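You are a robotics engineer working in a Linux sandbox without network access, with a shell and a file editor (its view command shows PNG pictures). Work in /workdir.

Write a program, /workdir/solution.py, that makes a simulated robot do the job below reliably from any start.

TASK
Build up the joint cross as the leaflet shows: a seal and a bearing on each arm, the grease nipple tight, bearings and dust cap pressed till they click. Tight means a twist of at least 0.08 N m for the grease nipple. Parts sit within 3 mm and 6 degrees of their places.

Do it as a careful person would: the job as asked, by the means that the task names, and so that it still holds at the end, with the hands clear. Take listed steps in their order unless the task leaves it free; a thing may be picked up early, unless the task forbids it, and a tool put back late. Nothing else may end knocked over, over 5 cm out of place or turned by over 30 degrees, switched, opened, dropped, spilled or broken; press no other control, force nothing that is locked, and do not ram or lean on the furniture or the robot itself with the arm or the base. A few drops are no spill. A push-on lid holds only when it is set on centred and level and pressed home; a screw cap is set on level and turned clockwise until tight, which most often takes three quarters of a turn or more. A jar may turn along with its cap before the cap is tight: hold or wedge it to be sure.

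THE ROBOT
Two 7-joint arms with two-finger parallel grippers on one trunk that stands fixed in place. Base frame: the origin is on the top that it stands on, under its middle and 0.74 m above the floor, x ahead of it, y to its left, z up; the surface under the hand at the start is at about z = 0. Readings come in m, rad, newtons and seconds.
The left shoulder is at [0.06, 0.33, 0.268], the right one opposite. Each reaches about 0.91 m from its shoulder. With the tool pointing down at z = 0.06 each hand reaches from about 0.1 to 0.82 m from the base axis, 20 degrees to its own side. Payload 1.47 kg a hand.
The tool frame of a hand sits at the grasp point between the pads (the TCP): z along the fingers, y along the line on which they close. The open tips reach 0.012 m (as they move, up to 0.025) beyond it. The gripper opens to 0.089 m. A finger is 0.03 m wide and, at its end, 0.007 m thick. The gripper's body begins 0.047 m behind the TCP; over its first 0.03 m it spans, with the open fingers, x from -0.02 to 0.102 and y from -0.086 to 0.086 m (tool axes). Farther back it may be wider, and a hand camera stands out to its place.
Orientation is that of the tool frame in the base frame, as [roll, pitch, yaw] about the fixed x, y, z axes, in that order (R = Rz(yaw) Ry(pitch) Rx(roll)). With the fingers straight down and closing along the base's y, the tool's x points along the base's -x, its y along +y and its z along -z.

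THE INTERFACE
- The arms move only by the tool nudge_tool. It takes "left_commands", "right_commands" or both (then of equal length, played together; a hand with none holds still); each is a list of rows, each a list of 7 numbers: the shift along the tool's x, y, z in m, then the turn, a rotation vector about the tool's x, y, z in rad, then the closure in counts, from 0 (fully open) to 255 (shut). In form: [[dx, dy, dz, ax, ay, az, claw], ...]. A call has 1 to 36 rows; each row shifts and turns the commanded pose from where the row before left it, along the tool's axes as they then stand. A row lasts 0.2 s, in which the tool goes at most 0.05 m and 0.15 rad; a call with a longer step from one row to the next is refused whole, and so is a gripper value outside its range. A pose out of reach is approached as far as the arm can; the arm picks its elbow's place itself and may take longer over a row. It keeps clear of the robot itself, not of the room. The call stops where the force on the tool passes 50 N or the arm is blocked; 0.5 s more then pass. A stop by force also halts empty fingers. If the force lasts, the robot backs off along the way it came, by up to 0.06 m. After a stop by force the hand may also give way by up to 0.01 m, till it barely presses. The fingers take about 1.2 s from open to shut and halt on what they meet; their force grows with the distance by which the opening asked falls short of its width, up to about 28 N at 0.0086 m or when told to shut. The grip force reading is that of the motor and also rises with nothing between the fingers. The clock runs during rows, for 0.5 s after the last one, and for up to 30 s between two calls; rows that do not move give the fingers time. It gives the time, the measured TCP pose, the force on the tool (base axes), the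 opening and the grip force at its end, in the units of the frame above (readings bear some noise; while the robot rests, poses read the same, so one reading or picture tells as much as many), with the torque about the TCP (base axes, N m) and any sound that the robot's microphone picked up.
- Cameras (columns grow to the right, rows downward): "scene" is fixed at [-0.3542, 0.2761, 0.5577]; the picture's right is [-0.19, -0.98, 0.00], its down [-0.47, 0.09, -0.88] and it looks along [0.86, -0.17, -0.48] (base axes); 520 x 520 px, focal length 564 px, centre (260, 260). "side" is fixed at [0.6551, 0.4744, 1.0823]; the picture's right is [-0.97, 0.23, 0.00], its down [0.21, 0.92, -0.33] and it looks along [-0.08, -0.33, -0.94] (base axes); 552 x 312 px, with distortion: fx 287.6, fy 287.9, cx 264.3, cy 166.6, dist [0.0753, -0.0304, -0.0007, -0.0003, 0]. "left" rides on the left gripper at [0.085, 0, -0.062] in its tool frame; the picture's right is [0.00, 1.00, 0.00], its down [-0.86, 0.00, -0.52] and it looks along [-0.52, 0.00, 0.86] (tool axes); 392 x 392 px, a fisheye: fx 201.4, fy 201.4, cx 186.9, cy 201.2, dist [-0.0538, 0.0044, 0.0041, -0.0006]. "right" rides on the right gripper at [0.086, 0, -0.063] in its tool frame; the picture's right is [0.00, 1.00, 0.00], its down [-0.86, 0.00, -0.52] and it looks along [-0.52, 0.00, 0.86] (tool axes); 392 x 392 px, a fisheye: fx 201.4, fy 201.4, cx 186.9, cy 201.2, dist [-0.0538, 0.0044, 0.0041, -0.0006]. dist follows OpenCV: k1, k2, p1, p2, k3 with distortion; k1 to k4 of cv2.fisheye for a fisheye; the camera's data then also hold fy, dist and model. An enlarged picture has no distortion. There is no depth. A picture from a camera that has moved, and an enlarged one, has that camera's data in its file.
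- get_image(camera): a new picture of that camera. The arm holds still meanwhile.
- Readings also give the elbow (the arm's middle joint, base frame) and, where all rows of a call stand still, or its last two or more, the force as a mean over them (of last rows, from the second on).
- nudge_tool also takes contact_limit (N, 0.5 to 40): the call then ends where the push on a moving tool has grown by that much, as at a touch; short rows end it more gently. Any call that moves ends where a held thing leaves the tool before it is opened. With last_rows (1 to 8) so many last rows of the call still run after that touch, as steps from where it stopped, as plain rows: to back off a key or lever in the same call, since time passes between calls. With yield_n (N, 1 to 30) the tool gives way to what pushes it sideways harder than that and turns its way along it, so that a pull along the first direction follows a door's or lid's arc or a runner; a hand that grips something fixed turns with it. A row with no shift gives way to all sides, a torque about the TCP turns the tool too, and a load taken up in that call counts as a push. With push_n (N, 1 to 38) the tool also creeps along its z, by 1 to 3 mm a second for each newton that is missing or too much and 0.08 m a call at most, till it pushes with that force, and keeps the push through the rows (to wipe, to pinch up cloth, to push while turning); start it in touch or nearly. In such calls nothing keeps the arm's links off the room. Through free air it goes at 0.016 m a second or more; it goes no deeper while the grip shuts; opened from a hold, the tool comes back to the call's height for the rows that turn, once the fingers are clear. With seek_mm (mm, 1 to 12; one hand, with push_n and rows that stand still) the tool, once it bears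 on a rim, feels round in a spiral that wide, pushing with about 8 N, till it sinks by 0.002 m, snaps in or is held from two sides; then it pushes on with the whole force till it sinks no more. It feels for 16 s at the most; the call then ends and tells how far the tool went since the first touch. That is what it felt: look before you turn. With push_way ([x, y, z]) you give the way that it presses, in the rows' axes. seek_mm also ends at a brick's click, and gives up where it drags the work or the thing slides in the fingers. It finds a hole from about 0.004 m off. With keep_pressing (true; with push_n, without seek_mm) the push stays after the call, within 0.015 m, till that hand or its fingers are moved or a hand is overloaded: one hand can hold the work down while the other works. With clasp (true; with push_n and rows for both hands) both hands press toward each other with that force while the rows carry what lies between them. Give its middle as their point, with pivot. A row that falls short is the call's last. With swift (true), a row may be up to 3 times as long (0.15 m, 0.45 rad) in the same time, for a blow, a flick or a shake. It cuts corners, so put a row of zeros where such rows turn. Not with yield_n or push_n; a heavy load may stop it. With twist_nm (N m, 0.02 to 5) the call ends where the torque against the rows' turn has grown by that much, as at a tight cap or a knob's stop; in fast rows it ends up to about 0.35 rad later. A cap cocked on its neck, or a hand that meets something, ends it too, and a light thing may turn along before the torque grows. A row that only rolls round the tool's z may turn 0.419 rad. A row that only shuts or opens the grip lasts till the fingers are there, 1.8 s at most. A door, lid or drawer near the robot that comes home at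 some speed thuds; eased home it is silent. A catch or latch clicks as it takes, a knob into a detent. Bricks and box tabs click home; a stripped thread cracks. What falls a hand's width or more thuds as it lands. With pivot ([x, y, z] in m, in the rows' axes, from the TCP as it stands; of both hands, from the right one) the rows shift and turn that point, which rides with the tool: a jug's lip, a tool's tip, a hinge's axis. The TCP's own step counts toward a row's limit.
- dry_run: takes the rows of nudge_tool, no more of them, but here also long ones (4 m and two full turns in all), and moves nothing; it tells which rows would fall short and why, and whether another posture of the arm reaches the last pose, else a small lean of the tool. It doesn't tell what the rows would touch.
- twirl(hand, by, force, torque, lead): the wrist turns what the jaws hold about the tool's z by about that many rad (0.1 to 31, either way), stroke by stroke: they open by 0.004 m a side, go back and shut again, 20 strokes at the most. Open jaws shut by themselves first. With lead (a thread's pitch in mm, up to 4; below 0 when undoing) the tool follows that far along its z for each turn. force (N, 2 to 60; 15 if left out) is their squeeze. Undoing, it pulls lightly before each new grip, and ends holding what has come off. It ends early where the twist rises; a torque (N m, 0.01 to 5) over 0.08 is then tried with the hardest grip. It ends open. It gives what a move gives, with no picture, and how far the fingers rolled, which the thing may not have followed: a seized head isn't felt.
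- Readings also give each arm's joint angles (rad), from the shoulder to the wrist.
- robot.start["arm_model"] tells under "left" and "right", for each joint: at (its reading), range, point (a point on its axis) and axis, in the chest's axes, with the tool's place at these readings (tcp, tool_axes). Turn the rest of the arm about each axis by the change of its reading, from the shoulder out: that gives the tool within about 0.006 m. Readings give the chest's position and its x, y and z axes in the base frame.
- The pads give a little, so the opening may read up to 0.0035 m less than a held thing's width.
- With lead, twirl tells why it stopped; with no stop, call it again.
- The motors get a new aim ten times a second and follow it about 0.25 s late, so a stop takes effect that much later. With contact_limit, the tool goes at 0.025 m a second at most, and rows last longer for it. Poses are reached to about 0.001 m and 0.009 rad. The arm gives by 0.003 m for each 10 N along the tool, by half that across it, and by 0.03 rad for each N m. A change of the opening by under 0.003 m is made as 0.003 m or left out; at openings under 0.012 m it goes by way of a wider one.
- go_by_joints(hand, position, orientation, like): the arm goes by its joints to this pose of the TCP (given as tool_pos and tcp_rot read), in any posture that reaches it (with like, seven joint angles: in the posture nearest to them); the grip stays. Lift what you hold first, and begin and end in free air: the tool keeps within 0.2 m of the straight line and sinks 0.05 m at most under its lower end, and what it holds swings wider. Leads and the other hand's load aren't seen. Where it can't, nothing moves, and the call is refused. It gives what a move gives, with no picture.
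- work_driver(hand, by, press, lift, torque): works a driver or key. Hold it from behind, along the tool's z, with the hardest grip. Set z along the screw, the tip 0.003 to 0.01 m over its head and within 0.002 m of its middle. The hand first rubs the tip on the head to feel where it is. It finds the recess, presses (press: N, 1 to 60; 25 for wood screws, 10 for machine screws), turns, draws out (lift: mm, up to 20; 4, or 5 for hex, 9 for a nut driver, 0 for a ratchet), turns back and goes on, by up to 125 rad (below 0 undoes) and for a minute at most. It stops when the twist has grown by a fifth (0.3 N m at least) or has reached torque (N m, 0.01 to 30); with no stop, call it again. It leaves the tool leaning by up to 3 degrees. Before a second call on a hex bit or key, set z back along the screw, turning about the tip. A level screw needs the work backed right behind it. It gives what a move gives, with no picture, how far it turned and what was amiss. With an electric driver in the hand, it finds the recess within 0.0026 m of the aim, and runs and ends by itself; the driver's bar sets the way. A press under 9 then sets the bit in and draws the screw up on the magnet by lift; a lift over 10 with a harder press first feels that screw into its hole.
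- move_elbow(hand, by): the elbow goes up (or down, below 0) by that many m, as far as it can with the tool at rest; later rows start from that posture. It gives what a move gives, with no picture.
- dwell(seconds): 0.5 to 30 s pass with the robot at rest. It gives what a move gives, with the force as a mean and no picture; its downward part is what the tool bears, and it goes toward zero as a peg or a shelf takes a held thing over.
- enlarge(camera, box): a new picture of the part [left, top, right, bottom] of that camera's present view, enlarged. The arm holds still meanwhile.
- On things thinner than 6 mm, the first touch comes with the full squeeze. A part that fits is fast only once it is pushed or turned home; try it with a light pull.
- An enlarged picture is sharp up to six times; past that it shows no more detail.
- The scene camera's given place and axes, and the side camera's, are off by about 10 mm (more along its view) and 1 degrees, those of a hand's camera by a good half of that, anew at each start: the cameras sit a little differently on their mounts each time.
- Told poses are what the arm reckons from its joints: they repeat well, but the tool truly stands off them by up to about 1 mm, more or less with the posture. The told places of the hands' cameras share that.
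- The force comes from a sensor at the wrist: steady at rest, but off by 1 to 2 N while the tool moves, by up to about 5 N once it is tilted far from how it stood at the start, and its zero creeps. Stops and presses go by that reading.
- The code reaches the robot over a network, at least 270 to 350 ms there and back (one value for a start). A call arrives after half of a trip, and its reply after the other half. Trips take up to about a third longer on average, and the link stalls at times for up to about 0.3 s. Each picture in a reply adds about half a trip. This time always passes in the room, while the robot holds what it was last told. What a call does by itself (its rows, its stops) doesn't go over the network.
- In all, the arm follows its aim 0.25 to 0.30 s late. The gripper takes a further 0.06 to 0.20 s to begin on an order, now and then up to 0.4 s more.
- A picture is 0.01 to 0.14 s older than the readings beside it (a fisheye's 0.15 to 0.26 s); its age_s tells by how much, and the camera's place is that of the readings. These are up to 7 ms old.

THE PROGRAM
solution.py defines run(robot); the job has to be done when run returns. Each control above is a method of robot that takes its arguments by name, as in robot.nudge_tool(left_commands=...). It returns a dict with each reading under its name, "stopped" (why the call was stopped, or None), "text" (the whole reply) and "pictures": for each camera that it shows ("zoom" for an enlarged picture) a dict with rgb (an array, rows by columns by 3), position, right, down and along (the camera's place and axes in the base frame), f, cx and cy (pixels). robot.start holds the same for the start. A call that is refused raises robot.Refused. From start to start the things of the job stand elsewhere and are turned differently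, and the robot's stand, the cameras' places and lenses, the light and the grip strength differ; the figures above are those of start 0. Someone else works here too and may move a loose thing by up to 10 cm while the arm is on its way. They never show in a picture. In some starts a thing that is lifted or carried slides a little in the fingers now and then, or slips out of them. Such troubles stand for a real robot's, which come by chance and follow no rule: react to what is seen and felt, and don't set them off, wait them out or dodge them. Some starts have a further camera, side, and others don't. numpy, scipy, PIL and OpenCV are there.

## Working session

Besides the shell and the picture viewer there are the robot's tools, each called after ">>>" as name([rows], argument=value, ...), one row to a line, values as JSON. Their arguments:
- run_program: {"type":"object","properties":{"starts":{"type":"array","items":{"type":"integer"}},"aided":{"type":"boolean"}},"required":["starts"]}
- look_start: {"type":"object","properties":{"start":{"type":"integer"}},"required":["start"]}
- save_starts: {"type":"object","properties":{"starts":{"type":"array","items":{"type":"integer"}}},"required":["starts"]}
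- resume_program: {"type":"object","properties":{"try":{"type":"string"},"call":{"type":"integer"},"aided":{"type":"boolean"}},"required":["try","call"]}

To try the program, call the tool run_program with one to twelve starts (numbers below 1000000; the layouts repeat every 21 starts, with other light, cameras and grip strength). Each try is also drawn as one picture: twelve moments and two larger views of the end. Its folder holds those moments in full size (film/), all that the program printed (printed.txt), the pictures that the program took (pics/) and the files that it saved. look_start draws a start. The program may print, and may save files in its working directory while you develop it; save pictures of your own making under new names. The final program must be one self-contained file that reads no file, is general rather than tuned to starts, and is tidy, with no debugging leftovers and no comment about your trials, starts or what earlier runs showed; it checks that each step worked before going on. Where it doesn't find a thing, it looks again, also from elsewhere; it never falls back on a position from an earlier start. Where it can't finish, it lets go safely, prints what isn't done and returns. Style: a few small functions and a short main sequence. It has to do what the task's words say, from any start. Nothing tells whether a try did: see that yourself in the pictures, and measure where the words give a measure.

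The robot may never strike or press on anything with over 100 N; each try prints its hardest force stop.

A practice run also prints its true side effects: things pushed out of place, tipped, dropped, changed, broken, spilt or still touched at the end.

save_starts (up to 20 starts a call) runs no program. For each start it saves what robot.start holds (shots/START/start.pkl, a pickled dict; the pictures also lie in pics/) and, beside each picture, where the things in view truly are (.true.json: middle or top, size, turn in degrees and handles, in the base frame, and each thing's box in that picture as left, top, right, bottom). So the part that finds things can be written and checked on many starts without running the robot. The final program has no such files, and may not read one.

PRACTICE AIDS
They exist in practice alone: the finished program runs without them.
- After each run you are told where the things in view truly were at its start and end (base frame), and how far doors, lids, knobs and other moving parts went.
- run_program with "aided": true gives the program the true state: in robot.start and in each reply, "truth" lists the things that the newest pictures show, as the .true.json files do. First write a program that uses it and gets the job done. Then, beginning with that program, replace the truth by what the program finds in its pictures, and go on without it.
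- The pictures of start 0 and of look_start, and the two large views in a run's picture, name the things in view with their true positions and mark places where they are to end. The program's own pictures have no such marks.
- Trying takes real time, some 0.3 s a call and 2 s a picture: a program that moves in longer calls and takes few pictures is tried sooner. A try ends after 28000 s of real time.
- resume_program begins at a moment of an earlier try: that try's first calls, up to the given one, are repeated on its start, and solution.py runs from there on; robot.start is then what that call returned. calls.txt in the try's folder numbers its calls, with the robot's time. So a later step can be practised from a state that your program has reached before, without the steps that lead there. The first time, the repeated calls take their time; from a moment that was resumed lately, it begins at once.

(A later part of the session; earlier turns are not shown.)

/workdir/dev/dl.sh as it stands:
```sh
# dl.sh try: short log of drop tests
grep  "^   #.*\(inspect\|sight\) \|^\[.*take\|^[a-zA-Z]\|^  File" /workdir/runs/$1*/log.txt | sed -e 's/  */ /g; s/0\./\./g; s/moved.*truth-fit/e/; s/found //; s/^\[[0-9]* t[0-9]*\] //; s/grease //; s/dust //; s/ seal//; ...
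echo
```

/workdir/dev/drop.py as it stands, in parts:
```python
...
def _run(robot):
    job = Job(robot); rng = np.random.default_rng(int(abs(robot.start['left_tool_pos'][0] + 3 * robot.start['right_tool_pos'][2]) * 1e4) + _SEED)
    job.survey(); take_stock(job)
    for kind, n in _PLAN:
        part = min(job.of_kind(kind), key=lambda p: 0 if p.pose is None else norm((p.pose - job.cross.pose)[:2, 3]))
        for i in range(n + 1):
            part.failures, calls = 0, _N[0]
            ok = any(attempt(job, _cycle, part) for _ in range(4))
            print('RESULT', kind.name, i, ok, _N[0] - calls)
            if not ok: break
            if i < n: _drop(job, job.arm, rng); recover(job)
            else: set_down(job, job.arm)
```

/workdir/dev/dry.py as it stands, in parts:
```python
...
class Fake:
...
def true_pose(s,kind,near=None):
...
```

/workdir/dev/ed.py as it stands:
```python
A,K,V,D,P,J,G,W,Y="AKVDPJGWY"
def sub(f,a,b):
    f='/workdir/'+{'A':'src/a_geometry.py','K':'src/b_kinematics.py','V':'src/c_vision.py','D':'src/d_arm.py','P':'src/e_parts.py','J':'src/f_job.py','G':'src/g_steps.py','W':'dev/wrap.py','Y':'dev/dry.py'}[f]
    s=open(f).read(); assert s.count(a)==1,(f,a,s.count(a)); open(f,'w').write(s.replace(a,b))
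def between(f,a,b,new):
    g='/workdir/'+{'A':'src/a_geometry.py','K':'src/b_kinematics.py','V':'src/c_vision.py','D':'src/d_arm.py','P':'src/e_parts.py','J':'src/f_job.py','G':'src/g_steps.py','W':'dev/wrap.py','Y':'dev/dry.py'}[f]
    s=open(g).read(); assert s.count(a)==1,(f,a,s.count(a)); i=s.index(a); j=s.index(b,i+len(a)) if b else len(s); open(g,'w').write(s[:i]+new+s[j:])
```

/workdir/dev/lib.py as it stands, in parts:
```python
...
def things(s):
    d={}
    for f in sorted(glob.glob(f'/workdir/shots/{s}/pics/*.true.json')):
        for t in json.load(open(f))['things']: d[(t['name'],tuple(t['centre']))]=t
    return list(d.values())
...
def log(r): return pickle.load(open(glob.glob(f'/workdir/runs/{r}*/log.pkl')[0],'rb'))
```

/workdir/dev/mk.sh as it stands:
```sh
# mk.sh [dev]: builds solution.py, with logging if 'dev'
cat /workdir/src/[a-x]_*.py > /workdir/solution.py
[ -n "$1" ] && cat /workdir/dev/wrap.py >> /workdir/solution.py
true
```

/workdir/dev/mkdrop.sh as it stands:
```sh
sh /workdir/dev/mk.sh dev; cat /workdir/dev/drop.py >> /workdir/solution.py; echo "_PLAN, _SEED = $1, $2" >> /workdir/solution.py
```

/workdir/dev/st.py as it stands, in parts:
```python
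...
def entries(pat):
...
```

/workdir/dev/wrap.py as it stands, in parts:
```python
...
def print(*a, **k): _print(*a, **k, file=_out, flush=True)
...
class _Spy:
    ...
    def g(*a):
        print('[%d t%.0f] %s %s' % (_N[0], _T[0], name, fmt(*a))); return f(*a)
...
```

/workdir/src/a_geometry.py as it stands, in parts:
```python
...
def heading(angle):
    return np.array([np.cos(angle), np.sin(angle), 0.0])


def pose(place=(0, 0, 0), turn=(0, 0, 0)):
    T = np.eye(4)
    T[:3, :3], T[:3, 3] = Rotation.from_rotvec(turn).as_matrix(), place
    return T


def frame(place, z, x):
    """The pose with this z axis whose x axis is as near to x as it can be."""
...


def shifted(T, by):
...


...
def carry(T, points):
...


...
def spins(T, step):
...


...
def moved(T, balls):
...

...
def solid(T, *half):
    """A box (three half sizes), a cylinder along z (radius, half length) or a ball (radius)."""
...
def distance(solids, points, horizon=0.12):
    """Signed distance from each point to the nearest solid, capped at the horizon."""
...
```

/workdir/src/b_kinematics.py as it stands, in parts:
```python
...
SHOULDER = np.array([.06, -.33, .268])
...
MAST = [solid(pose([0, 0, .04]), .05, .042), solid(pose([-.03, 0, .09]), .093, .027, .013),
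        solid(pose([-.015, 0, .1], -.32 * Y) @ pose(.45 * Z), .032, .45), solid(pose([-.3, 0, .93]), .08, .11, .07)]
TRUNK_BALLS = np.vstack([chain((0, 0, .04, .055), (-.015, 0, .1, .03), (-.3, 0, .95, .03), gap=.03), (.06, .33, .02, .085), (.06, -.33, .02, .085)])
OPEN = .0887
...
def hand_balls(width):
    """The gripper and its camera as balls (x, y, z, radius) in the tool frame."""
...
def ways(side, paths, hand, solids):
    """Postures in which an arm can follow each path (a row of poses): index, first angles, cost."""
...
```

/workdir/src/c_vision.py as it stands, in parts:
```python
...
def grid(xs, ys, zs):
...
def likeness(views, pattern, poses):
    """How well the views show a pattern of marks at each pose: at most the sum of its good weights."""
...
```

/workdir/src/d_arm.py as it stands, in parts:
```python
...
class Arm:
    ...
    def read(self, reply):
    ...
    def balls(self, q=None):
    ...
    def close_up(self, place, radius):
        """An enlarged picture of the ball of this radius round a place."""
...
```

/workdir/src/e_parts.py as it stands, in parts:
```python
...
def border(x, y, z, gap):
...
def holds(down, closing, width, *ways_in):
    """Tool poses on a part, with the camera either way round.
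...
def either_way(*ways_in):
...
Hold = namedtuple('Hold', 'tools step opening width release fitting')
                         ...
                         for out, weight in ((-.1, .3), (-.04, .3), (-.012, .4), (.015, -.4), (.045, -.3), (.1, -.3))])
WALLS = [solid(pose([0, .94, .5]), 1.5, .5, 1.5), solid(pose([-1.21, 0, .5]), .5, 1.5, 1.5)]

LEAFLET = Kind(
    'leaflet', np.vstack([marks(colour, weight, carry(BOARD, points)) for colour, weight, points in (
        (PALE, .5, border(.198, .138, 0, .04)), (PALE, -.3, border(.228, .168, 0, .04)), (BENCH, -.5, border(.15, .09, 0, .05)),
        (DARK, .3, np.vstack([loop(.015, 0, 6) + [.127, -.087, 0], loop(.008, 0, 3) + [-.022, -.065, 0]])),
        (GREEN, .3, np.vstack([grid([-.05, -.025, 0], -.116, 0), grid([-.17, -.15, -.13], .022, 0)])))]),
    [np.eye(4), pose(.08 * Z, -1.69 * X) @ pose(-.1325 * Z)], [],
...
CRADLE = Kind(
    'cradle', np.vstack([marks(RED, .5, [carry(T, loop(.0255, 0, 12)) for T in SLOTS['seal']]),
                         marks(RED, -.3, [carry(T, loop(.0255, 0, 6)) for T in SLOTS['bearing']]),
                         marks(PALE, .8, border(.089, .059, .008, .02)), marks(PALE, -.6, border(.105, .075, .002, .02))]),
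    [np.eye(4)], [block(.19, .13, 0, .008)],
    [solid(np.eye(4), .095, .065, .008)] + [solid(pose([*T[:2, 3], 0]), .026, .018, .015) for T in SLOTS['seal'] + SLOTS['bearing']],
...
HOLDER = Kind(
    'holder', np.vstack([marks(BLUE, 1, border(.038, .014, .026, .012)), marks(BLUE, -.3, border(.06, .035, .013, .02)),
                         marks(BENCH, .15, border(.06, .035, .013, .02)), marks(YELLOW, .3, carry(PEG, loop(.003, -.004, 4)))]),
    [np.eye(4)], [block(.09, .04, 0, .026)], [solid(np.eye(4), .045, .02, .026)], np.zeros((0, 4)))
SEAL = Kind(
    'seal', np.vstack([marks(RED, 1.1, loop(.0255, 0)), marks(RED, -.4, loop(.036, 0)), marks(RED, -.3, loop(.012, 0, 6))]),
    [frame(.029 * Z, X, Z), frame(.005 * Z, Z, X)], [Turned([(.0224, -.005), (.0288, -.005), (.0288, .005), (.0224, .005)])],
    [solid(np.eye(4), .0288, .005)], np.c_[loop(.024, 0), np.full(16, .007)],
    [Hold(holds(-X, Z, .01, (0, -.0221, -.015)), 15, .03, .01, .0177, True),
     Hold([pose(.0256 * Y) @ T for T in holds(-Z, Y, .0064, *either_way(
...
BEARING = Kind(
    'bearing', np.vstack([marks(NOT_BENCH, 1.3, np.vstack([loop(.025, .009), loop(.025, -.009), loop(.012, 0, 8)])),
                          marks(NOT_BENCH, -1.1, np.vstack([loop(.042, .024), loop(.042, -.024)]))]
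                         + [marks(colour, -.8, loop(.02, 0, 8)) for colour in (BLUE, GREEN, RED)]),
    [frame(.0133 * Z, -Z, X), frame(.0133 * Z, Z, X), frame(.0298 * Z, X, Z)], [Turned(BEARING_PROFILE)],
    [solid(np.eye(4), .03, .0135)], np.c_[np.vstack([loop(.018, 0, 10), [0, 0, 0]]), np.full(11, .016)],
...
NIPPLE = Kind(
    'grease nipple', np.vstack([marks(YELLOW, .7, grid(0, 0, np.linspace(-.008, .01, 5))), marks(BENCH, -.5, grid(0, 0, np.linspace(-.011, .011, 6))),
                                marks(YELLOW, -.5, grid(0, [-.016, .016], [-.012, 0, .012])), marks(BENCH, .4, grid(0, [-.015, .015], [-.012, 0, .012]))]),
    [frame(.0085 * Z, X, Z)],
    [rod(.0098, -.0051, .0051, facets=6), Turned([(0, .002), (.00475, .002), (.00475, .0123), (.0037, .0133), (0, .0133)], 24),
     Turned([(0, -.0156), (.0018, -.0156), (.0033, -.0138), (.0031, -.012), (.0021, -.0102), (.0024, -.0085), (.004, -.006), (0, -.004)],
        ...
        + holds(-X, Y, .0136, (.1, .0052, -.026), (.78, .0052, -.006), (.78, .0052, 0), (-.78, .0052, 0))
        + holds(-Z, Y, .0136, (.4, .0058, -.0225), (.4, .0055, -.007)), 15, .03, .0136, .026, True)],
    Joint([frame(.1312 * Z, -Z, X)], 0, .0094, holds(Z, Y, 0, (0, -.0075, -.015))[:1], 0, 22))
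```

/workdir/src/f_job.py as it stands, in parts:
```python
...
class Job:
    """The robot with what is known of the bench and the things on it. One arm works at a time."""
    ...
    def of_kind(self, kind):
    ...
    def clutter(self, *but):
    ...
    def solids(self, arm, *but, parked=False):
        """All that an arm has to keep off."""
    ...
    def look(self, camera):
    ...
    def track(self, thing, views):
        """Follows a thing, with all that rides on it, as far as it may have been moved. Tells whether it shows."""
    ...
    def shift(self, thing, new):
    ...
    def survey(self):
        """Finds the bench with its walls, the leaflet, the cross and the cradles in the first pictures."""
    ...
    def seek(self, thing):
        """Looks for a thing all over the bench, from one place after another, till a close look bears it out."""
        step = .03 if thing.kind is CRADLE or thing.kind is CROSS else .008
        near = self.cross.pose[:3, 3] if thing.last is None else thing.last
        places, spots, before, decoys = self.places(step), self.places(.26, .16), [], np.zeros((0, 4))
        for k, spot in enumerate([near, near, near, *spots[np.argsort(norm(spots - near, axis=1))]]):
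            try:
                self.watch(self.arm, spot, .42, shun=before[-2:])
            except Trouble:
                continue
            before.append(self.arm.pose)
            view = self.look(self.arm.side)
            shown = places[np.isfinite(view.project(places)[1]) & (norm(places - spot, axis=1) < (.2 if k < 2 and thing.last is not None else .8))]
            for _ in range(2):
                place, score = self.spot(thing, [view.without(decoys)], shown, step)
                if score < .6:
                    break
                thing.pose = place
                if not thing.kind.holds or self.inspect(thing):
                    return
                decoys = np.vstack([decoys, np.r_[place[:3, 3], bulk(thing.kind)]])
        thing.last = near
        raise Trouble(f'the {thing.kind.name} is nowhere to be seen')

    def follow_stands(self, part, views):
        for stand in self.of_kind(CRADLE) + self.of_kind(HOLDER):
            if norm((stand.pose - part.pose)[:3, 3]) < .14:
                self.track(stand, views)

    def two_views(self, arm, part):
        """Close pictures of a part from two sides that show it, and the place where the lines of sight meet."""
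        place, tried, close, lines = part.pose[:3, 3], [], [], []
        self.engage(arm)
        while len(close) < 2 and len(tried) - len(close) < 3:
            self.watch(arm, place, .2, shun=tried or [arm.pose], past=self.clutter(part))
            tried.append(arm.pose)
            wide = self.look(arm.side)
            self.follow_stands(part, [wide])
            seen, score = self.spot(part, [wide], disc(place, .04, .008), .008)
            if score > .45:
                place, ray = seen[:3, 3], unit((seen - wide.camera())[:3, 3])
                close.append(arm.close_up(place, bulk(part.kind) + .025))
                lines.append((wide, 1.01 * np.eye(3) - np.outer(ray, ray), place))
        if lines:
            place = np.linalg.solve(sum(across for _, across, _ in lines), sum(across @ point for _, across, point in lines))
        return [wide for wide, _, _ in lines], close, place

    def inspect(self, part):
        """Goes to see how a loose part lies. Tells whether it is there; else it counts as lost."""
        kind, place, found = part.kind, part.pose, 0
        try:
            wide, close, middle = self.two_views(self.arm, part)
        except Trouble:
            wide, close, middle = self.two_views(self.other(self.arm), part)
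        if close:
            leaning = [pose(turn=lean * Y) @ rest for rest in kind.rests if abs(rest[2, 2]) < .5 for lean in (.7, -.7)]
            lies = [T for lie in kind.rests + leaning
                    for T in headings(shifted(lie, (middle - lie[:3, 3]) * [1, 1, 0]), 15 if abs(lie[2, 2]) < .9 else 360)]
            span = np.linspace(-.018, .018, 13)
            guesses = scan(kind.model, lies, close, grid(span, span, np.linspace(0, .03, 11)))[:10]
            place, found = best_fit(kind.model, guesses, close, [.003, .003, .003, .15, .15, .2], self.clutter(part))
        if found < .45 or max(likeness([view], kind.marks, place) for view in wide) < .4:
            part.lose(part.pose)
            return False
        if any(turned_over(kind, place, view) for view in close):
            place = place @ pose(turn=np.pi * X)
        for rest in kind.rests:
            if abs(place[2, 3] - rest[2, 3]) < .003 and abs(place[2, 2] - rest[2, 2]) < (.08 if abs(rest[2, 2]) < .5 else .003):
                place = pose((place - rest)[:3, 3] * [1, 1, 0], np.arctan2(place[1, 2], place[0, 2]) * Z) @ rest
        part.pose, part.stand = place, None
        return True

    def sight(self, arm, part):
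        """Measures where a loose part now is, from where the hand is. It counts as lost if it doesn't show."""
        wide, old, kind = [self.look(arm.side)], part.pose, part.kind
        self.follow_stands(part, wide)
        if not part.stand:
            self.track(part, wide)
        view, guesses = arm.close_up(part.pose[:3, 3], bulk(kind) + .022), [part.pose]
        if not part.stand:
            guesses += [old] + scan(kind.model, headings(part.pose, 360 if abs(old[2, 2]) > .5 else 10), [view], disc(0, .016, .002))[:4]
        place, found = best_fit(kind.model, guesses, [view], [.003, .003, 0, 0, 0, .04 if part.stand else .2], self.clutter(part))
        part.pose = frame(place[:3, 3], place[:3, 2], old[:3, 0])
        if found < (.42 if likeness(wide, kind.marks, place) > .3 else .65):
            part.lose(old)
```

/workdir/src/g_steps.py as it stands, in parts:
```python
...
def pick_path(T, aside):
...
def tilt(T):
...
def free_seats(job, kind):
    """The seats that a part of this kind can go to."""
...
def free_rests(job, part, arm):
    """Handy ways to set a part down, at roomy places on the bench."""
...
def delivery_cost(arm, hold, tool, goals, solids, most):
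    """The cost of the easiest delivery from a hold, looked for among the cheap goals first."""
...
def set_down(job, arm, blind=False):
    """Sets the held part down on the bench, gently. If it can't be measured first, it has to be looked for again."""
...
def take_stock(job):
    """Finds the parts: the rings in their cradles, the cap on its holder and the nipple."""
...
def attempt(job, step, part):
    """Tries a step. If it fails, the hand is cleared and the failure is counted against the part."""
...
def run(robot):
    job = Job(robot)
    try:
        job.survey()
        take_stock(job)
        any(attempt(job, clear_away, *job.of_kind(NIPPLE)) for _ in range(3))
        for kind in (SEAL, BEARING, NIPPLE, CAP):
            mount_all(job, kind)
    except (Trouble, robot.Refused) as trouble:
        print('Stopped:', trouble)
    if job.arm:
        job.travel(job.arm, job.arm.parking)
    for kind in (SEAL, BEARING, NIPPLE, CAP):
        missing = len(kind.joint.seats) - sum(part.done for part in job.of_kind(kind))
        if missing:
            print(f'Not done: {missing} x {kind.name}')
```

```bash
cd /workdir; for s in 44 46 48 54; do echo "== $s"; sh dev/dl.sh 024_start$s 400; done; grep -n "stopped\|passe\|blocked" runs/024_start48/log.txt | head -5 | cut -c1-200
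```

```text
== 44
DROP nipple .32 [ .33 -.12 .07]| #11 inspect nipple .63 [.316 -.064 .008 ] e [-.8 1.1 1. ]|take right nipple hold 2 tilt 0|take right nipple hold 0 tilt 5|RESULT nipple 1 True 46
DROP nipple .34 [ .33 -.12 .07]| #15 inspect nipple .66 [.264 -.18 .008] e [-.9 . .9]|take left nipple hold 0 tilt 5|RESULT nipple 2 True 41|take left cap hold 0 tilt 22|RESULT cap 0 True 11
DROP cap .72 [.2 .05 .19]| #22 inspect cap .96 [.264 .095 .019] e [ .8 -.5 .6]| #23 inspect cap .91 [.264 .095 .019] e [ .9 -.3 .8]|no hand can get at the cap| #24 inspect cap .93 [.264 .095 .018] e [ .9 -. 1.3]|no hand can get at the cap| #25 inspect cap .93 [.264 .095 .019] e [ .8 -.4 .7]|no hand can get at the cap| #26 inspect cap .93 [.264 .095 .018] e [ .9 -.1 1.3]|no hand can get at the cap|
DROP .46 [ .29 -.06 .16]| #34 inspect .27 [.407 .082 .062] e [143.2 -34.6 -24.1]| #39 inspect .31 [.489 .005 .056] e [ 61.4 42.1 -18.1]| #40 inspect .82 [.273 -.231 .013] e [-. -.3 .7]|take left hold 0 tilt 22|RESULT 1 True 42
DROP .52 [.36 .04 .16]| #46 inspect .86 [.561 -.010 .012] e [ .4 -.1 1.4]|take left hold 0 tilt 22|take left hold 0 tilt 22|take left hold 0 tilt 22|take left hold 0 tilt 22|the cannot be held for fitting|take left hold 0 tilt 22|take left hold 0 tilt 22|take left hold 0 tilt 22|take left hold 0 tilt 22|the cannot be held for fitting|take left hold 0 tilt 22|take left hold 0 tilt 22|take left hold

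== 46
DROP nipple .48 [ .56 -.25 .07]| #5 inspect nipple .79 [.619 -.294 .008 ] e [ .6 -. 1. ]|take right nipple hold 0 tilt 5|RESULT nipple 1 True 21
DROP nipple .97 [ .63 -.06 .19]| #11 inspect nipple .83 [.534 -.153 .008] e [-.4 -1. .6]|take right nipple hold 2 tilt 22|take right nipple hold 0 tilt 5|RESULT nipple 2 True 49|Traceback (most recent call last):| File "solution.py", line 1534, in run| File "solution.py", line 1568, in _run| File "solution.py", line 1526, in g| File "solution.py", line 1269, in set_down| File "solution.py", line 1

== 48
DROP nipple .70 [ .45 -.29 .16]| #19 inspect nipple .75 [.309 -.628 .008] e [-.5 1.8 .6]| #20 sight nipple .73 [.309 -.629 .008] e [-.6 2.1 .5]|take right nipple hold 0 tilt 5|RESULT nipple 1 True 28
DROP nipple .02 [ .31 -.62 .08]|the nipple is nowhere to be seen|the nipple is nowhere to be seen|the nipple is nowhere to be seen|the nipple is nowhere to be seen|RESULT nipple 2 False 195|take right cap hold 0 tilt 0|RESULT cap 0 True 16
DROP cap .63 [ .48 -.33 .19]| #24 inspect cap .79 [.79 -.361 .007] e [-1. -.3 -.5]| #25 inspect cap .81 [.789 -.361 .007 ] e [-.8 -.2 -. ]|no hand can get at the cap| #26 inspect cap .88 [.789 -.361 .007] e [-.9 -.2 -.1]|no hand can get at the cap| #27 inspect cap .90 [.789 -.361 .007] e [-.9 -.2 -.2]|no hand can get at the cap| #28 inspect cap .80 [.789 -.361 .007] e [-.7 -.1 -.6]|no hand can get
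DROP .35 [ .43 -.14 .16]| #36 inspect .35 [.250 -.184 .053] e [-29.7 123.4 -15.7]| #41 inspect .25 [.304 -.133 .059 ] e [-83.1 72.1 -21. ]| #42 inspect .52 [.610 -.130 .059] e [-114.4 18.7 -45.2]| #47 inspect .21 [.240 -.206 .050] e [-19.3 145.2 -12.7]| #52 inspect .29 [.246 -.177 .036] e [-25.2 116. 1.3]| #57 inspect .25 [.097 .164 .042] e [37.9 27.3 -4.6]| #62 inspect .34 [.149 .081 .059 ] e [ 3

== 54
DROP nipple .86 [ .26 -.35 .19]|the nipple is nowhere to be seen|the nipple is nowhere to be seen|the nipple is nowhere to be seen|the nipple is nowhere to be seen|RESULT nipple 1 False 221|take right cap hold 0 tilt 0|RESULT cap 0 True 13
DROP cap .63 [ .31 -.4 .19]| #12 inspect cap .89 [.498 -.189 .007] e [-.4 .6 .4]|take right cap hold 0 tilt 46|RESULT cap 1 True 35
DROP cap .50 [ .5 -.27 .22]| #14 inspect cap .90 [.337 -.285 .007] e [ .1 .5 -.3]| #15 inspect cap .90 [.337 -.285 .007] e [ .1 .6 -.4]|no hand can get at the cap| #16 inspect cap .94 [.337 -.285 .007] e [ .2 .6 -.4]|no hand can get at the cap| #17 inspect cap .93 [.337 -.285 .007] e [ .2 .6 -.2]|no hand can get at the cap| #18 inspect cap .94 [.337 -.285 .007 ] e [ .3 .5 -. ]|no hand can get at t
DROP 1.12 [ .33 -.4 .08]| #26 inspect .80 [.373 -.459 .014 ] e [.3 .2 . ]|take right hold 0 tilt 22|take right hold 0 tilt 22|take right hold 0 tilt 22|take right hold 0 tilt 22|the cannot be held for fitting|take right hold 0 tilt 22|take right hold 0 tilt 22|take right hold 0 tilt 22|take right hold 0 tilt 22|the cannot be held for fitting|take right hold 0 tilt 22|take right hold 0 tilt 22|take

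380:   call 734 go_by_joints stopped (left hand): passed its limit at 69 N {'stopped (left hand)': 'the force on the tool passed its limit at 69 N (the readings are from after the stop); the commanded
505:   call 989 go_by_joints stopped (left hand): passed its limit at 50 N {'stopped (left hand)': 'the force on the tool passed its limit at 50 N (the readings are from after the stop); the commanded
563:   call 1097 nudge_tool row 10 (left hand): the arm was blocked (fore {'the left forearm leant on something, up to 56 N': '', 'hardest press of base, trunk or arm so far': '55 N'} p [0.1742 0.3349
```

```bash
cd /workdir && tail -12 runs/024_start46/log.txt | cut -c1-170; for n in 380 505 563; do sed -n "$((n-2)),$((n))p" runs/024_start48/log.txt | sed 's/  */ /g; s/0\./\./g' | sed 's/{.*}//' | cut -c1-220; done; grep -n "go_by_joints" runs/024_start48/calls.txt | head -2 | cut -c1-300; grep -c . runs/024_start48/calls.txt; grep -n -i "passed\|blocked" runs/024_start48/calls.txt | cut -c1-420
```

```text
          ~~~~~~~~^^^^^^^^^^^^^^
  File "solution.py", line 1526, in g
    print('[%d t%.0f] %s %s' % (_N[0], _T[0], name, fmt(*a))); return f(*a)
                                                                      ~^^^^
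  File "solution.py", line 1269, in set_down
    _, goal, run_up, _ = bring(job, arm, [goal._replace(cost=goal.cost + 3 * (k not in handy)) for k, goal in enumerate(goals)], arm.hold.step)
                         ~~~~~^^^^^^^^^^^^^^^^^^^^^^^^^^^^^^^^^^^^^^^^^^^^^^^^^^^^^^^^^^^^^^^^^^^^^^^^^^^^^^^^^^^^^^^^^^^^^^^^^^^^^^^^^^^^^^^^^
  File "solution.py", line 1228, in bring
    raise Trouble(f'the {arm.part.kind.name} cannot be carried on')
<run_path>.Trouble: the grease nipple cannot be carried on

END calls 156 t 289.4 cpu 31
 #110 inspect bearing found .35 at [.0701 .1654 .054 ] moved [ 1.2 8.3 15.2] turn [-.258 -.856 -2.286] truth-fit [ 64.9 26.6 -16. ]
 spot bearing .84 [.45 .158 .03 ] x [. . 1.] z [-.84 -.53 . ]
 call 734 go_by_joints stopped (left hand): passed its limit at 69 N {'stopped (left hand)': 'the force on the tool passed its limit at 69 N (the readings are from after the stop); the commanded pose is now the measured 
 call 980 nudge_tool p [-.3146 .2971 .1705] F [-.1, 1.6, 1.0] w .0887
 spot bearing 1.08 [.657 .162 .03 ] x [. . 1.] z [.03 1. . ]
 call 989 go_by_joints stopped (left hand): passed its limit at 50 N {'stopped (left hand)': 'the force on the tool passed its limit at 50 N (the readings are from after the stop); the commanded pose is now the measured 
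the left arm finds no way
[1095 t2429] recover !!!!
 call 1097 nudge_tool row 10 (left hand): the arm was blocked (fore  p [.1742 .3349 .9433] F [.2, 1.5, 1.4] w .0887
1:1 7.1 s go_by_joints
2:2 8.4 s go_by_joints
1569
```

```bash
cd /workdir && grep -n "call 734\|call 989\|call 1097" runs/024_start48/log.txt | sed 's/  */ /g; s/0\./\./g; s/the readings.*now the measured//' | cut -c90-420; sed -n '556,563p' runs/024_start48/log.txt | cut -c1-130; grep -c "posture off" runs/024_start48/log.txt; grep "posture off" runs/024_start48/log.txt | head -8 | cut -c1-170; python - <<'EOF'
from PIL import Image
im=Image.open('/workdir/start0/pics/000_scene.png'); import glob
fs=sorted(glob.glob('/workdir/runs/024_start48/film/*')); print([f.split('/')[-1] for f in fs])
EOF
```

```text
hand)': 'the force on the tool passed its limit at 69 N ( p [.535 .1364 .2662] F [-.3, 1.9, 2.7] w .0892
hand)': 'the force on the tool passed its limit at 50 N ( p [.6326 .1206 .24 ] F [.5, 2.0, 1.6] w .0887
m leant on something, up to 56 N': '', 'hardest press of base, trunk or arm so far': '55 N'} p [.1742 .3349 .9433] F [.2, 1.5, 1.4] w .0887
   spot bearing 0.71 [0.144 0.236 0.03 ] x [0. 0. 1.] z [0.81 0.59 0.  ]
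   spot bearing 0.67 [0.156 0.235 0.03 ] x [0. 0. 1.] z [-0.47  0.88  0.  ]
   #179 inspect bearing found 0.35 at [0.1593 0.2216 0.0572] moved [-2.6 -0.3 -2.6] turn [-0.061 -0.049 -0.542] truth-fit [-24.3 -
   spot bearing 0.98 [-0.086  0.022  0.013] x [0.72 0.69 0.  ] z [ 0.  0. -1.]
   REFUSED 1093 go_by_joints it found no way there; nothing moved [ 1.95 -1.03  0.11  1.07 -0.18  0.93 -1.46]
the left arm finds no way
[1095 t2429] recover !!!!
   call 1097 nudge_tool row 10 (left hand): the arm was blocked (fore {'the left forearm leant on something, up to 56 N': '', 'har
8
   posture off 555 [ 1.1  -0.01  0.02  2.06  0.01  0.95  0.5 ] [0.834, -0.005, 0.283, 2.063, 0.002, 0.955, 0.508]
   posture off 738 [ 1.49 -1.07 -0.17  1.52 -0.06  0.67 -2.41] [1.15, -1.005, -0.241, 1.492, 0.503, 0.745, -2.738]
   posture off 827 [0.82 0.03 0.04 1.72 0.24 0.85 0.1 ] [1.121, 0.037, -0.264, 1.717, 0.26, 0.855, 0.096]
   posture off 903 [ 2.68  0.04  0.    2.52 -0.87  1.22  2.57] [2.363, 0.04, 0.319, 2.519, -0.876, 1.232, 2.585]
   posture off 969 [ 2.59 -0.01  0.    2.6   0.95  1.16 -2.57] [2.346, -0.014, 0.253, 2.604, 0.955, 1.155, -2.573]
   posture off 989 [ 0.47  0.57 -0.06  1.51 -0.36  1.1  -1.27] [0.525, 0.426, -0.115, 1.475, -0.206, 1.189, -0.876]
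   posture off 993 [ 1.15 -1.   -0.24  1.49  0.5   0.74 -2.74] [0.586, -0.85, -0.374, 1.431, 1.215, 1.089, -3.025]
   posture off 1457 [ 0.75 -1.14  0.26  1.18  0.25  0.7   1.24] [1.145, -0.993, 0.536, 1.162, -0.581, 0.761, 1.641]
['00_0s.png', '01_78s.png', '02_167s.png', '03_332s.png', '04_632s.png', '05_876s.png', '06_1209s.png', '07_1676s.png', '08_2315s.png', '09_2729s.png', '10_3183s.png', '11_3577s.png']
```

View /workdir/runs/024_start48/film.png

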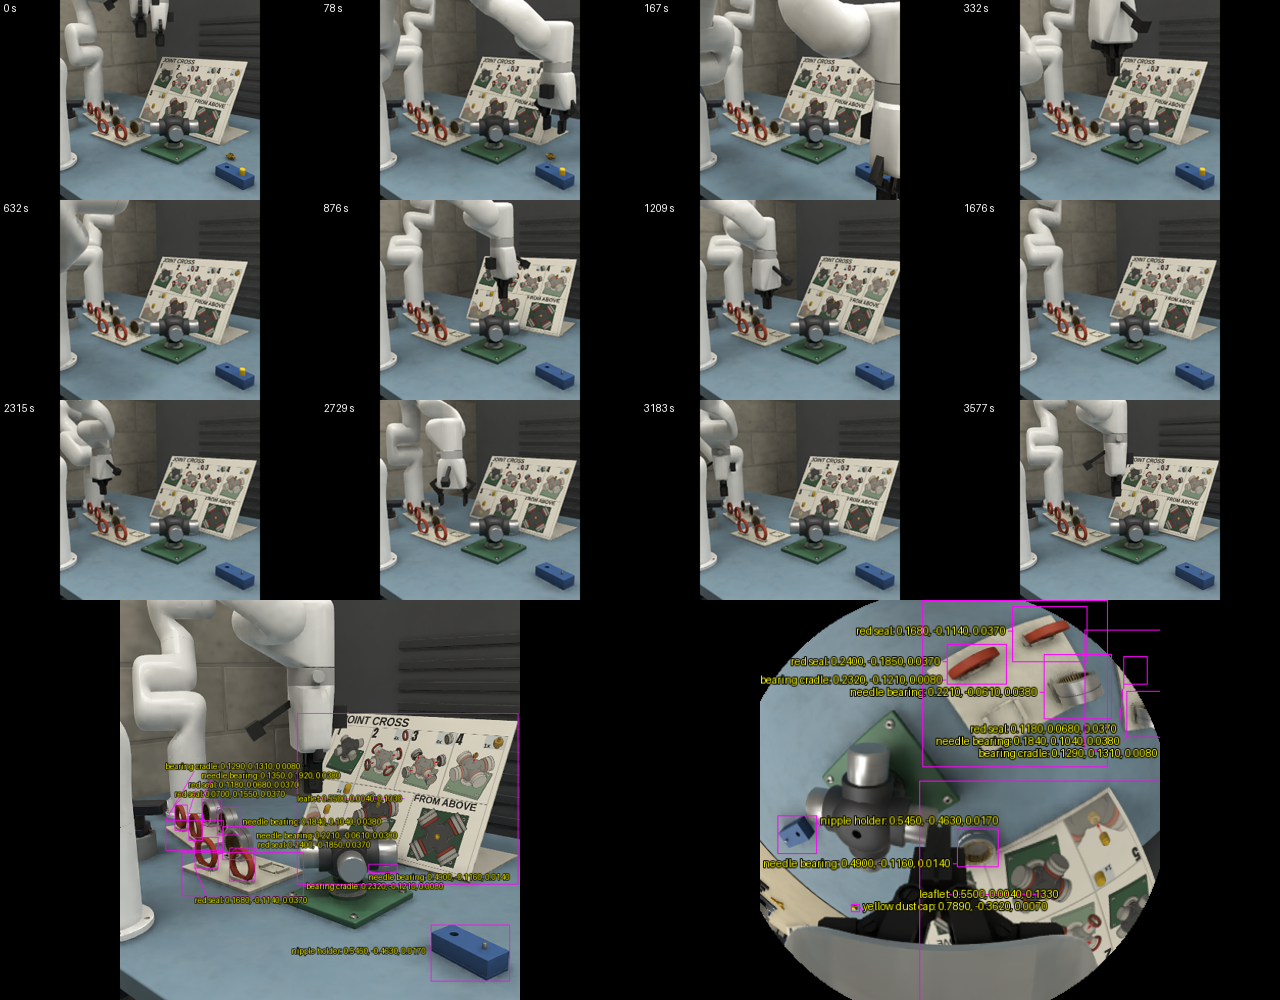

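```bash
cd /workdir && export OMP_NUM_THREADS=1 && cat > dev/dbg7.py <<'EOF'
# which bearing tools can be picked from each rest, and what can then be done
__name__='x'
exec(open('/workdir/dev/dry.py').read())
S=int(sys.argv[1]); F=Fake(S); job=Job(F); job.survey(); take_stock(job)
for k,p in enumerate(job.of_kind(SEAL)): p.pose=job.cross.pose@SEAL.joint.seats[k]; p.seat=k
part=job.of_kind(BEARING)[0]; hold=BEARING.holds[0]; arm=job.arm; G=free_rests(job,part,arm); solids=job.solids(arm,part,parked=True)
for r,rest in enumerate(BEARING.rests[:2]):
    part.pose=shifted(rest,G[0].pose[:3,3]*[1,1,0]); out=[]
    for ti,tool in enumerate(hold.tools):
        Ts=[part.pose@T@tool for T in spins(np.eye(4),15) if tilt(part.pose@T@tool)<1.25]
        if not Ts: continue
        c=ways(arm.side,[pick_path(T,0*Z) for T in Ts],hand_balls(hold.opening),solids)[2]
        if len(c): out.append('%d: tilt %d pick %.1f fit %.1f rests %s'%(ti,np.degrees(tilt(Ts[0])),c.min(),delivery_cost(arm,hold,tool,free_seats(job,BEARING),solids,99),[round(float(delivery_cost(arm,hold,tool,[g for g in G if g.cost==1.5*k*k],solids,99)),1) for k in range(3)]))
    print('rest',r,' | '.join(out))
EOF
python dev/dbg7.py 2; python dev/dbg7.py 12; grep "#46 \|#26 " runs/024_start44/log.txt runs/024_start54/log.txt | grep inspect | cut -c1-60; python - <<'EOF'
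exec(open('/workdir/dev/lib.py').read())
for r,i in (('024_start44',40),('024_start44',46),('024_start54',26),('024_start44',23),('024_start48',25),('024_start54',15)):
    e=log(r)[i]; c=log(r)[0]['R']; print(r,i,e['name'],e['R'][:3,2].round(2),'in cross',carry(inv(c),e['R'][None,:3,3]).round(3))
EOF
```

```text
rest 0 10: tilt 24 pick 0.2 fit 0.9 rests [0.7, inf, 6.8] | 11: tilt 24 pick 0.2 fit 1.1 rests [0.7, inf, inf] | 14: tilt 44 pick 0.1 fit 0.6 rests [0.6, inf, inf] | 16: tilt 22 pick 0.0 fit 1.4 rests [0.3, inf, inf] | 17: tilt 22 pick 0.0 fit 0.9 rests [0.3, inf, 7.2]
rest 1 12: tilt 24 pick 0.2 fit inf rests [inf, 2.2, inf] | 13: tilt 24 pick 0.2 fit inf rests [inf, 2.2, 6.8] | 18: tilt 44 pick 0.1 fit inf rests [inf, 2.1, inf] | 20: tilt 22 pick 0.0 fit inf rests [inf, 1.8, inf] | 21: tilt 22 pick 0.0 fit inf rests [inf, 1.8, 7.2]
rest 0 10: tilt 24 pick 0.2 fit 0.9 rests [0.7, inf, 6.9] | 11: tilt 24 pick 0.2 fit 1.0 rests [0.7, inf, inf] | 14: tilt 44 pick 0.0 fit 0.6 rests [0.6, inf, inf] | 16: tilt 22 pick 0.0 fit 1.0 rests [0.3, inf, inf] | 17: tilt 22 pick 0.0 fit 0.9 rests [0.3, inf, 6.9]
rest 1 12: tilt 24 pick 0.2 fit inf rests [inf, 2.2, inf] | 13: tilt 24 pick 0.2 fit inf rests [inf, 2.2, 6.9] | 18: tilt 44 pick 0.0 fit inf rests [inf, 2.1, inf] | 20: tilt 22 pick 0.0 fit inf rests [inf, 1.8, inf] | 21: tilt 22 pick 0.0 fit inf rests [inf, 1.8, 6.9]
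runs/024_start44/log.txt:   #26 inspect dust cap found 0.93 
runs/024_start44/log.txt:   #46 inspect bearing found 0.86 a
runs/024_start54/log.txt:   #26 inspect bearing found 0.80 a
024_start44 40 bearing [-0.  0. -1.] in cross [[ 0.001 -0.277  0.013]]
024_start44 46 bearing [ 0.   -0.01  1.  ] in cross [[ 0.291 -0.059  0.012]]
024_start54 26 bearing [-0.  0. -1.] in cross [[-0.119  0.129  0.014]]
024_start44 23 dust cap [-0.01 -0.   -1.  ] in cross [[-0.005  0.05   0.019]]
024_start48 25 dust cap [-0.6  0.8 -0. ] in cross [[-0.334 -0.197  0.007]]
024_start54 15 dust cap [ 0.14 -0.99  0.  ] in cross [[-0.083 -0.045  0.008]]
```

```bash
cd /workdir && export OMP_NUM_THREADS=1 && python - <<'EOF'
exec(open('/workdir/dev/ed.py').read())
sub(P,"[frame(.0133 * Z, -Z, X), frame(.0133 * Z, Z, X), frame(.0298 * Z, X, Z)]","[frame(.0133 * Z, -Z, X), frame(.0298 * Z, X, Z), frame(.0133 * Z, Z, X)]")
sub(P,"(.4, .0055, -.007)), 15, .03, .0136, .026, True)],","(.4, .0055, -.007)), 15, .03, .0136, .026, True),\n     Hold(holds(-X, Z, .015, (0, .005, -.005), (0, .005, -.025), *either_way((.4, .0055, -.007), (.8, .0055, 0))), 15, .028, .015, .026, False)],")
sub(P,"solid(pose([-1.21, 0, .5]), .5, 1.5, 1.5)]","solid(pose([-1.21, 0, .5]), .5, 1.5, 1.5), solid(pose(1.32 * Z), 2, 2, .5)]")
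sub(K,"(.06, .33, .02, .085), (.06, -.33, .02, .085)","(.06, .33, .02, .075), (.06, -.33, .02, .075)")
sub(J,"""            view = self.look(self.arm.side)
            shown =""","""            view = self.look(self.arm.side)
            if thing.last is not None and k < 2:
                self.follow_stands(near, [view], (LEAFLET, CRADLE, HOLDER), .3)
            shown =""")
between(J,"    def follow_stands(","    def two_views",'''    def follow_stands(self, place, views, kinds=(CRADLE, HOLDER), within=.14):
        for stand in sum(map(self.of_kind, kinds), []):
            if norm(stand.pose[:3, 3] - place) < within:
                self.track(stand, views)

''')
sub(J,"self.follow_stands(part, [wide])","self.follow_stands(place, [wide])")
sub(J,"self.follow_stands(part, wide)","self.follow_stands(old[:3, 3], wide)")
sub(J,"""        if found < .45 or max(likeness([view], kind.marks, place) for view in wide) < .4:
""","""        balls = moved(place, kind.balls)
        borne = -.012 < (np.minimum(distance(self.clutter(part), balls[:, :3]), balls[:, 2]) - balls[:, 3]).min() < .004
        if found < .45 or not borne or max(likeness([view], kind.marks, place) for view in wide) < .4:
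""")
EOF
cat > dev/mv.py <<'EOF'
exec(open('/workdir/dev/st.py').read().split("if __name__")[0])
NM={'seal':'red seal','bearing':'needle bearing','grease nipple':'grease nipple','dust cap':'yellow dust cap'}
out={}
for p in sys.argv[1:]:
  for e in entries(p):
    if e['fn']=='sight' and e['found']>.5 and e['step'] in('mount','clear_away'):
        th=[t for t in things(int(e['run'].split('start')[1])%21) if t['name']==NM[e['name']]]
        d=min([norm(np.array(t['centre'])-e['truth']) for t in th]+[9])
        if d>.005: out.setdefault(e['run'],[]).append('%s%d:%d'%(e['name'][0],e['i'],1000*d))
for k,v in out.items(): print(k,' '.join(v[:8]))
EOF
python dev/mv.py 018 019 023
```

```text
018_start23 s23:223 s24:223 s25:223 s26:223 s27:223 s28:223 s29:223 s30:223
018_start26 s65:248 s67:248 s69:248 s73:31 s75:31 s79:31 s108:31 s114:31
018_start28 g53:304
018_start30 g61:346
018_start31 s22:260 s23:260 s24:260 s25:260 s26:260 s27:260 s28:260 s29:260
018_start32 g45:120
019_start26 g52:242 g60:219
019_start32 g44:157
023_start37 g60:293
023_start45 g57:178 g59:370
023_start49 g56:315
023_start50 s14:32 s19:244 s20:244 g73:131
023_start51 g58:82
023_start52 g57:357 d125:444 d133:444 d141:442 d149:694 d157:665
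023_start53 g58:135
```

```bash
cd /workdir && export OMP_NUM_THREADS=1 && cat > dev/dryp.py <<'EOF'
# dryp.py seed layouts... : dry runs with things moved about at random
__name__='x'
exec(open('/workdir/dev/dry.py').read())
_stock=take_stock; MSG=[]
print0=print
def print(*a,**k): MSG.append(' '.join(map(str,a)).replace('the ',''))
def _sight(job,arm,part): arm.close_up(part.pose[:3,3],.04)
Job.sight=_sight
def take_stock(job):
    _stock(job); job.of_kind(NIPPLE)[0].pose=true_pose(S,NIPPLE)
    for th in job.of_kind(CRADLE)+job.of_kind(HOLDER)+job.of_kind(NIPPLE):
        old=th.pose; riders=[t for t in job.things if t.stand is th]
        for _ in range(200):
            new=shifted(pose(old[:3,3],rng.uniform(-1,1)*(.45 if th.kind is CRADLE else 3.14)*Z)@pose(-old[:3,3])@old,np.r_[rng.uniform(-.05,.05,2),0]); job.shift(th,new)
            pts=carry(new,border(*{'cradle':(.095,.065),'holder':(.045,.02)}[th.kind.name],.01,.01)) if riders else carry(new,grid(0,0,[-.012,0,.012]))
            far=max(min(norm((t.pose[:2,3]-SHOULDER[:2]*[1,s])) for s in (1,-1)) for t in riders or [th])
            if far<.88 and distance(job.clutter(th,*riders)+MAST+[solid(pose([.06,s*.33,0]),.11,.3) for s in (1,-1)],pts).min()>.018 and (np.abs(carry(inv(job.bench),pts)[:,:2])<[.68,.40]).all(): break
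        else: job.shift(th,old)
    INFO[:]=[(t.kind.name,t.pose[:3,3].round(3).tolist(),t.pose[:3,2].round(2).tolist()) for t in job.things if t.kind.holds]
INFO=[]
for S in map(int,sys.argv[2:]):
    rng=np.random.default_rng(1000*int(sys.argv[1])+S); F=Fake(S); t=time.time(); MSG.clear()
    try: run(F)
    except Exception: traceback.print_exc()
    bad=[(p.kind.name,p.pose[:2,3].round(3).tolist()) for p in F.job.things if p.kind.holds and not p.done and p.failures]
    if MSG or 'OUT' in F.notes or F.low<.008: print0(sys.argv[1],S,'t%d low %.3f'%(time.time()-t,F.low),'OUT' if 'OUT' in F.notes else '',bad,[(m,MSG.count(m)) for m in dict.fromkeys(MSG) if 'Not done' not in m and 'Stopped' not in m],flush=True)
    else: print0('ok',flush=True)
EOF
L="0 2 3 4 5 6 7 8 9 10 11 12 13 14 16 17 18 19"; (timeout 570 python dev/dryp.py 1 $L > dev/o1.txt 2>&1 &  timeout 570 python dev/dryp.py 2 $L > dev/o2.txt 2>&1; wait); cat dev/o1.txt dev/o2.txt | grep -c ^ok; cat dev/o1.txt dev/o2.txt | grep -v ^ok | cut -c1-260
```

```text
35
2 16 t27 low 0.043  [('seal', [0.095, -0.007])] [('no hand can get at seal', 7)]
```

```bash
cd /workdir && python - <<'EOF'
s=open('dev/drop.py').read()
s=s.replace("""        for i in range(n + 1):
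""","""        if part.pose is None: job.seek(part)
        th = part.stand or part; a = rng.uniform(0, 6.28); old = th.pose
        if _SEED >= 100:
            job.shift(th, shifted(pose(old[:3, 3], rng.uniform(-.5, .5) * Z) @ pose(-old[:3, 3]) @ old, .095 * heading(a))); print('DROP fake move', th.kind.name, old[:3, 3], th.pose[:3, 3])
        for i in range(n + 1):
""").replace("            else: set_down(job, job.arm)","            else: attempt(job, lambda job, part: set_down(job, job.arm), part)")
open('dev/drop.py','w').write(s)
EOF
sh dev/mkdrop.sh "[(NIPPLE,1),(SEAL,1),(CAP,2),(BEARING,2)]" 100
```

```text
(no output)
```

>>> run_program(starts=[44,46,48,54], aided=true)

```text
start 44: the program ran to its end; ended at 1054 s after 546 calls; force stops 0; side effects: none; picture: runs/025_start44/film.png
truly, at the start (base frame, m): red seal middle [0.524, 0.118, 0.037], turned -159.0 degrees; red seal middle [0.431, 0.082, 0.037], turned -159.0 degrees; red seal middle [0.831, 0.034, 0.037], turned 162.0 degrees; red seal middle [0.736, 0.065, 0.037], turned 162.0 degrees; needle bearing middle [0.551, 0.048, 0.038], turned -159.0 degrees; needle bearing middle [0.458, 0.012, 0.038], turned -159.0 degrees; needle bearing middle [0.808, -0.037, 0.038], turned 162.0 degrees; needle bearing middle [0.713, -0.006, 0.038], turned 162.0 degrees; grease nipple middle [0.159, 0.067, 0.009], turned -41.0 degrees; yellow dust cap middle [0.058, 0.129, 0.034], turned -91.0 degrees; leaflet middle [0.651, -0.318, 0.133], turned -161.0 degrees; bearing cradle middle [0.492, 0.063, 0.008], turned -159.0 degrees
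truly, at the end (base frame, m): red seal middle [0.525, 0.118, 0.037], turned -159.0 degrees; red seal middle [0.472, -0.153, 0.029], turned 90.0 degrees; red seal middle [0.831, 0.034, 0.037], turned 162.0 degrees; red seal middle [0.736, 0.065, 0.037], turned 162.0 degrees; needle bearing middle [0.551, 0.048, 0.038], turned -159.0 degrees; needle bearing middle [0.313, -0.197, 0.03], turned -135.0 degrees; needle bearing middle [0.808, -0.037, 0.038], turned 162.0 degrees; needle bearing middle [0.713, -0.006, 0.038], turned 162.0 degrees; grease nipple middle [0.259, 0.243, 0.009], turned 179.0 degrees; yellow dust cap middle [0.269, 0.047, 0.12], turned -158.0 degrees; bearing cradle middle [0.492, 0.063, 0.008], turned -159.0 degrees; leaflet middle [0.651, -0.318, 0.133], turned -161.0 degrees; nipple holder middle [0.082, 0.128, 0.017], turned 179.0 degrees

start 46: the program ran to its end; ended at 964 s after 533 calls; force stops 0; side effects: none; picture: runs/025_start46/film.png
truly, at the start (base frame, m): red seal middle [0.367, -0.155, 0.037], turned 3.0 degrees; red seal middle [0.467, -0.15, 0.037], turned 3.0 degrees; red seal middle [0.105, -0.168, 0.037], turned 5.0 degrees; red seal middle [0.205, -0.159, 0.037], turned 5.0 degrees; needle bearing middle [0.363, -0.081, 0.038], turned 3.0 degrees; needle bearing middle [0.463, -0.075, 0.038], turned 3.0 degrees; needle bearing middle [0.099, -0.093, 0.038], turned 5.0 degrees; needle bearing middle [0.199, -0.085, 0.038], turned 5.0 degrees; grease nipple middle [0.781, -0.025, 0.009], turned -119.0 degrees; yellow dust cap middle [0.799, -0.192, 0.034], turned 127.0 degrees; bearing cradle middle [0.415, -0.113, 0.008], turned 3.0 degrees; bearing cradle middle [0.152, -0.124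, 0.008], turned 5.0 degrees; leaflet middle [0.585, 0.206, 0.133], turned 12.0 degrees
truly, at the end (base frame, m): red seal middle [0.365, -0.156, 0.037], turned 2.0 degrees; red seal middle [0.232, 0.116, 0.029], turned 0.0 degrees; red seal middle [0.105, -0.168, 0.037], turned 5.0 degrees; red seal middle [0.205, -0.159, 0.037], turned 5.0 degrees; needle bearing middle [0.362, -0.081, 0.038], turned 2.0 degrees; needle bearing middle [0.113, 0.157, 0.014], turned -22.0 degrees; needle bearing middle [0.099, -0.093, 0.038], turned 5.0 degrees; needle bearing middle [0.199, -0.085, 0.038], turned 5.0 degrees; grease nipple middle [0.587, -0.29, 0.009], turned 90.0 degrees; yellow dust cap middle [0.466, -0.287, 0.007], turned -133.0 degrees; bearing cradle middle [0.152, -0.124, 0.008], turned 5.0 degrees; bearing cradle middle [0.413, -0.114, 0.008], turned 2.0 degrees; leaflet middle [0.585, 0.228, 0.133], turned 8.0 degrees

start 48: the program ran to its end; ended at 1481 s after 769 calls; force stops 0; side effects: none; picture: runs/025_start48/film.png
truly, at the start (base frame, m): red seal middle [0.169, -0.115, 0.037], turned -45.0 degrees; red seal middle [0.24, -0.185, 0.037], turned -45.0 degrees; red seal middle [0.07, 0.155, 0.037], turned -61.0 degrees; red seal middle [0.118, 0.068, 0.037], turned -61.0 degrees; needle bearing middle [0.221, -0.061, 0.038], turned -45.0 degrees; needle bearing middle [0.292, -0.131, 0.038], turned -45.0 degrees; needle bearing middle [0.135, 0.192, 0.038], turned -61.0 degrees; needle bearing middle [0.184, 0.104, 0.038], turned -61.0 degrees; grease nipple middle [0.572, -0.343, 0.009], turned -141.0 degrees; yellow dust cap middle [0.558, -0.484, 0.034], turned 32.0 degrees; leaflet middle [0.502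, -0.023, 0.133], turned -49.0 degrees; bearing cradle middle [0.232, -0.121, 0.008], turned -45.0 degrees; bearing cradle middle [0.129, 0.131, 0.008], turned -61.0 degrees
truly, at the end (base frame, m): red seal middle [0.168, -0.115, 0.037], turned -45.0 degrees; red seal middle [0.66, -0.39, 0.005], turned -41.0 degrees; red seal middle [0.07, 0.155, 0.037], turned -61.0 degrees; red seal middle [0.118, 0.068, 0.037], turned -61.0 degrees; needle bearing middle [0.221, -0.061, 0.038], turned -45.0 degrees; needle bearing middle [0.656, -0.342, 0.019], turned -81.0 degrees; needle bearing middle [0.135, 0.192, 0.038], turned -61.0 degrees; needle bearing middle [0.184, 0.104, 0.038], turned -61.0 degrees; grease nipple middle [0.428, -0.627, 0.009], turned 45.0 degrees; yellow dust cap middle [0.412, -0.261, 0.12], turned -96.0 degrees; nipple holder middle [0.545, -0.463, 0.017], turned -58.0 degrees; leaflet middle [0.501, -0.019, 0.133], turned -49.0 degrees

start 54: the program ran to its end; ended at 1250 s after 661 calls; force stops 0; side effects: none; picture: runs/025_start54/film.png
truly, at the start (base frame, m): red seal middle [0.114, -0.067, 0.037], turned -76.0 degrees; red seal middle [0.139, -0.163, 0.037], turned -76.0 degrees; red seal middle [0.117, 0.216, 0.037], turned -100.0 degrees; red seal middle [0.1, 0.118, 0.037], turned -100.0 degrees; needle bearing middle [0.187, -0.048, 0.038], turned -76.0 degrees; needle bearing middle [0.212, -0.145, 0.038], turned -76.0 degrees; needle bearing middle [0.191, 0.204, 0.038], turned -100.0 degrees; needle bearing middle [0.174, 0.105, 0.038], turned -100.0 degrees; grease nipple middle [0.262, -0.527, 0.009], turned 70.0 degrees; yellow dust cap middle [0.329, -0.582, 0.034], turned -1.0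 degrees; nipple holder middle [0.329, -0.558, 0.017], turned -91.0 degrees; bearing cradle middle [0.166, -0.105, 0.008], turned -76.0 degrees; leaflet middle [0.606, -0.184, 0.133], turned -90.0 degrees
truly, at the end (base frame, m): red seal middle [0.114, -0.067, 0.037], turned -76.0 degrees; red seal middle [0.362, -0.033, 0.029], turned 45.0 degrees; red seal middle [0.117, 0.216, 0.037], turned -100.0 degrees; red seal middle [0.1, 0.118, 0.037], turned -100.0 degrees; needle bearing middle [0.187, -0.048, 0.038], turned -76.0 degrees; needle bearing middle [0.125, -0.637, 0.03], turned -134.0 degrees; needle bearing middle [0.191, 0.204, 0.038], turned -100.0 degrees; needle bearing middle [0.174, 0.105, 0.038], turned -100.0 degrees; grease nipple middle [0.243, -0.316, 0.121], turned -36.0 degrees; yellow dust cap middle [0.486, -0.552, 0.008], turned 3.0 degrees; nipple holder middle [0.329, -0.558, 0.017], turned -91.0 degrees
```

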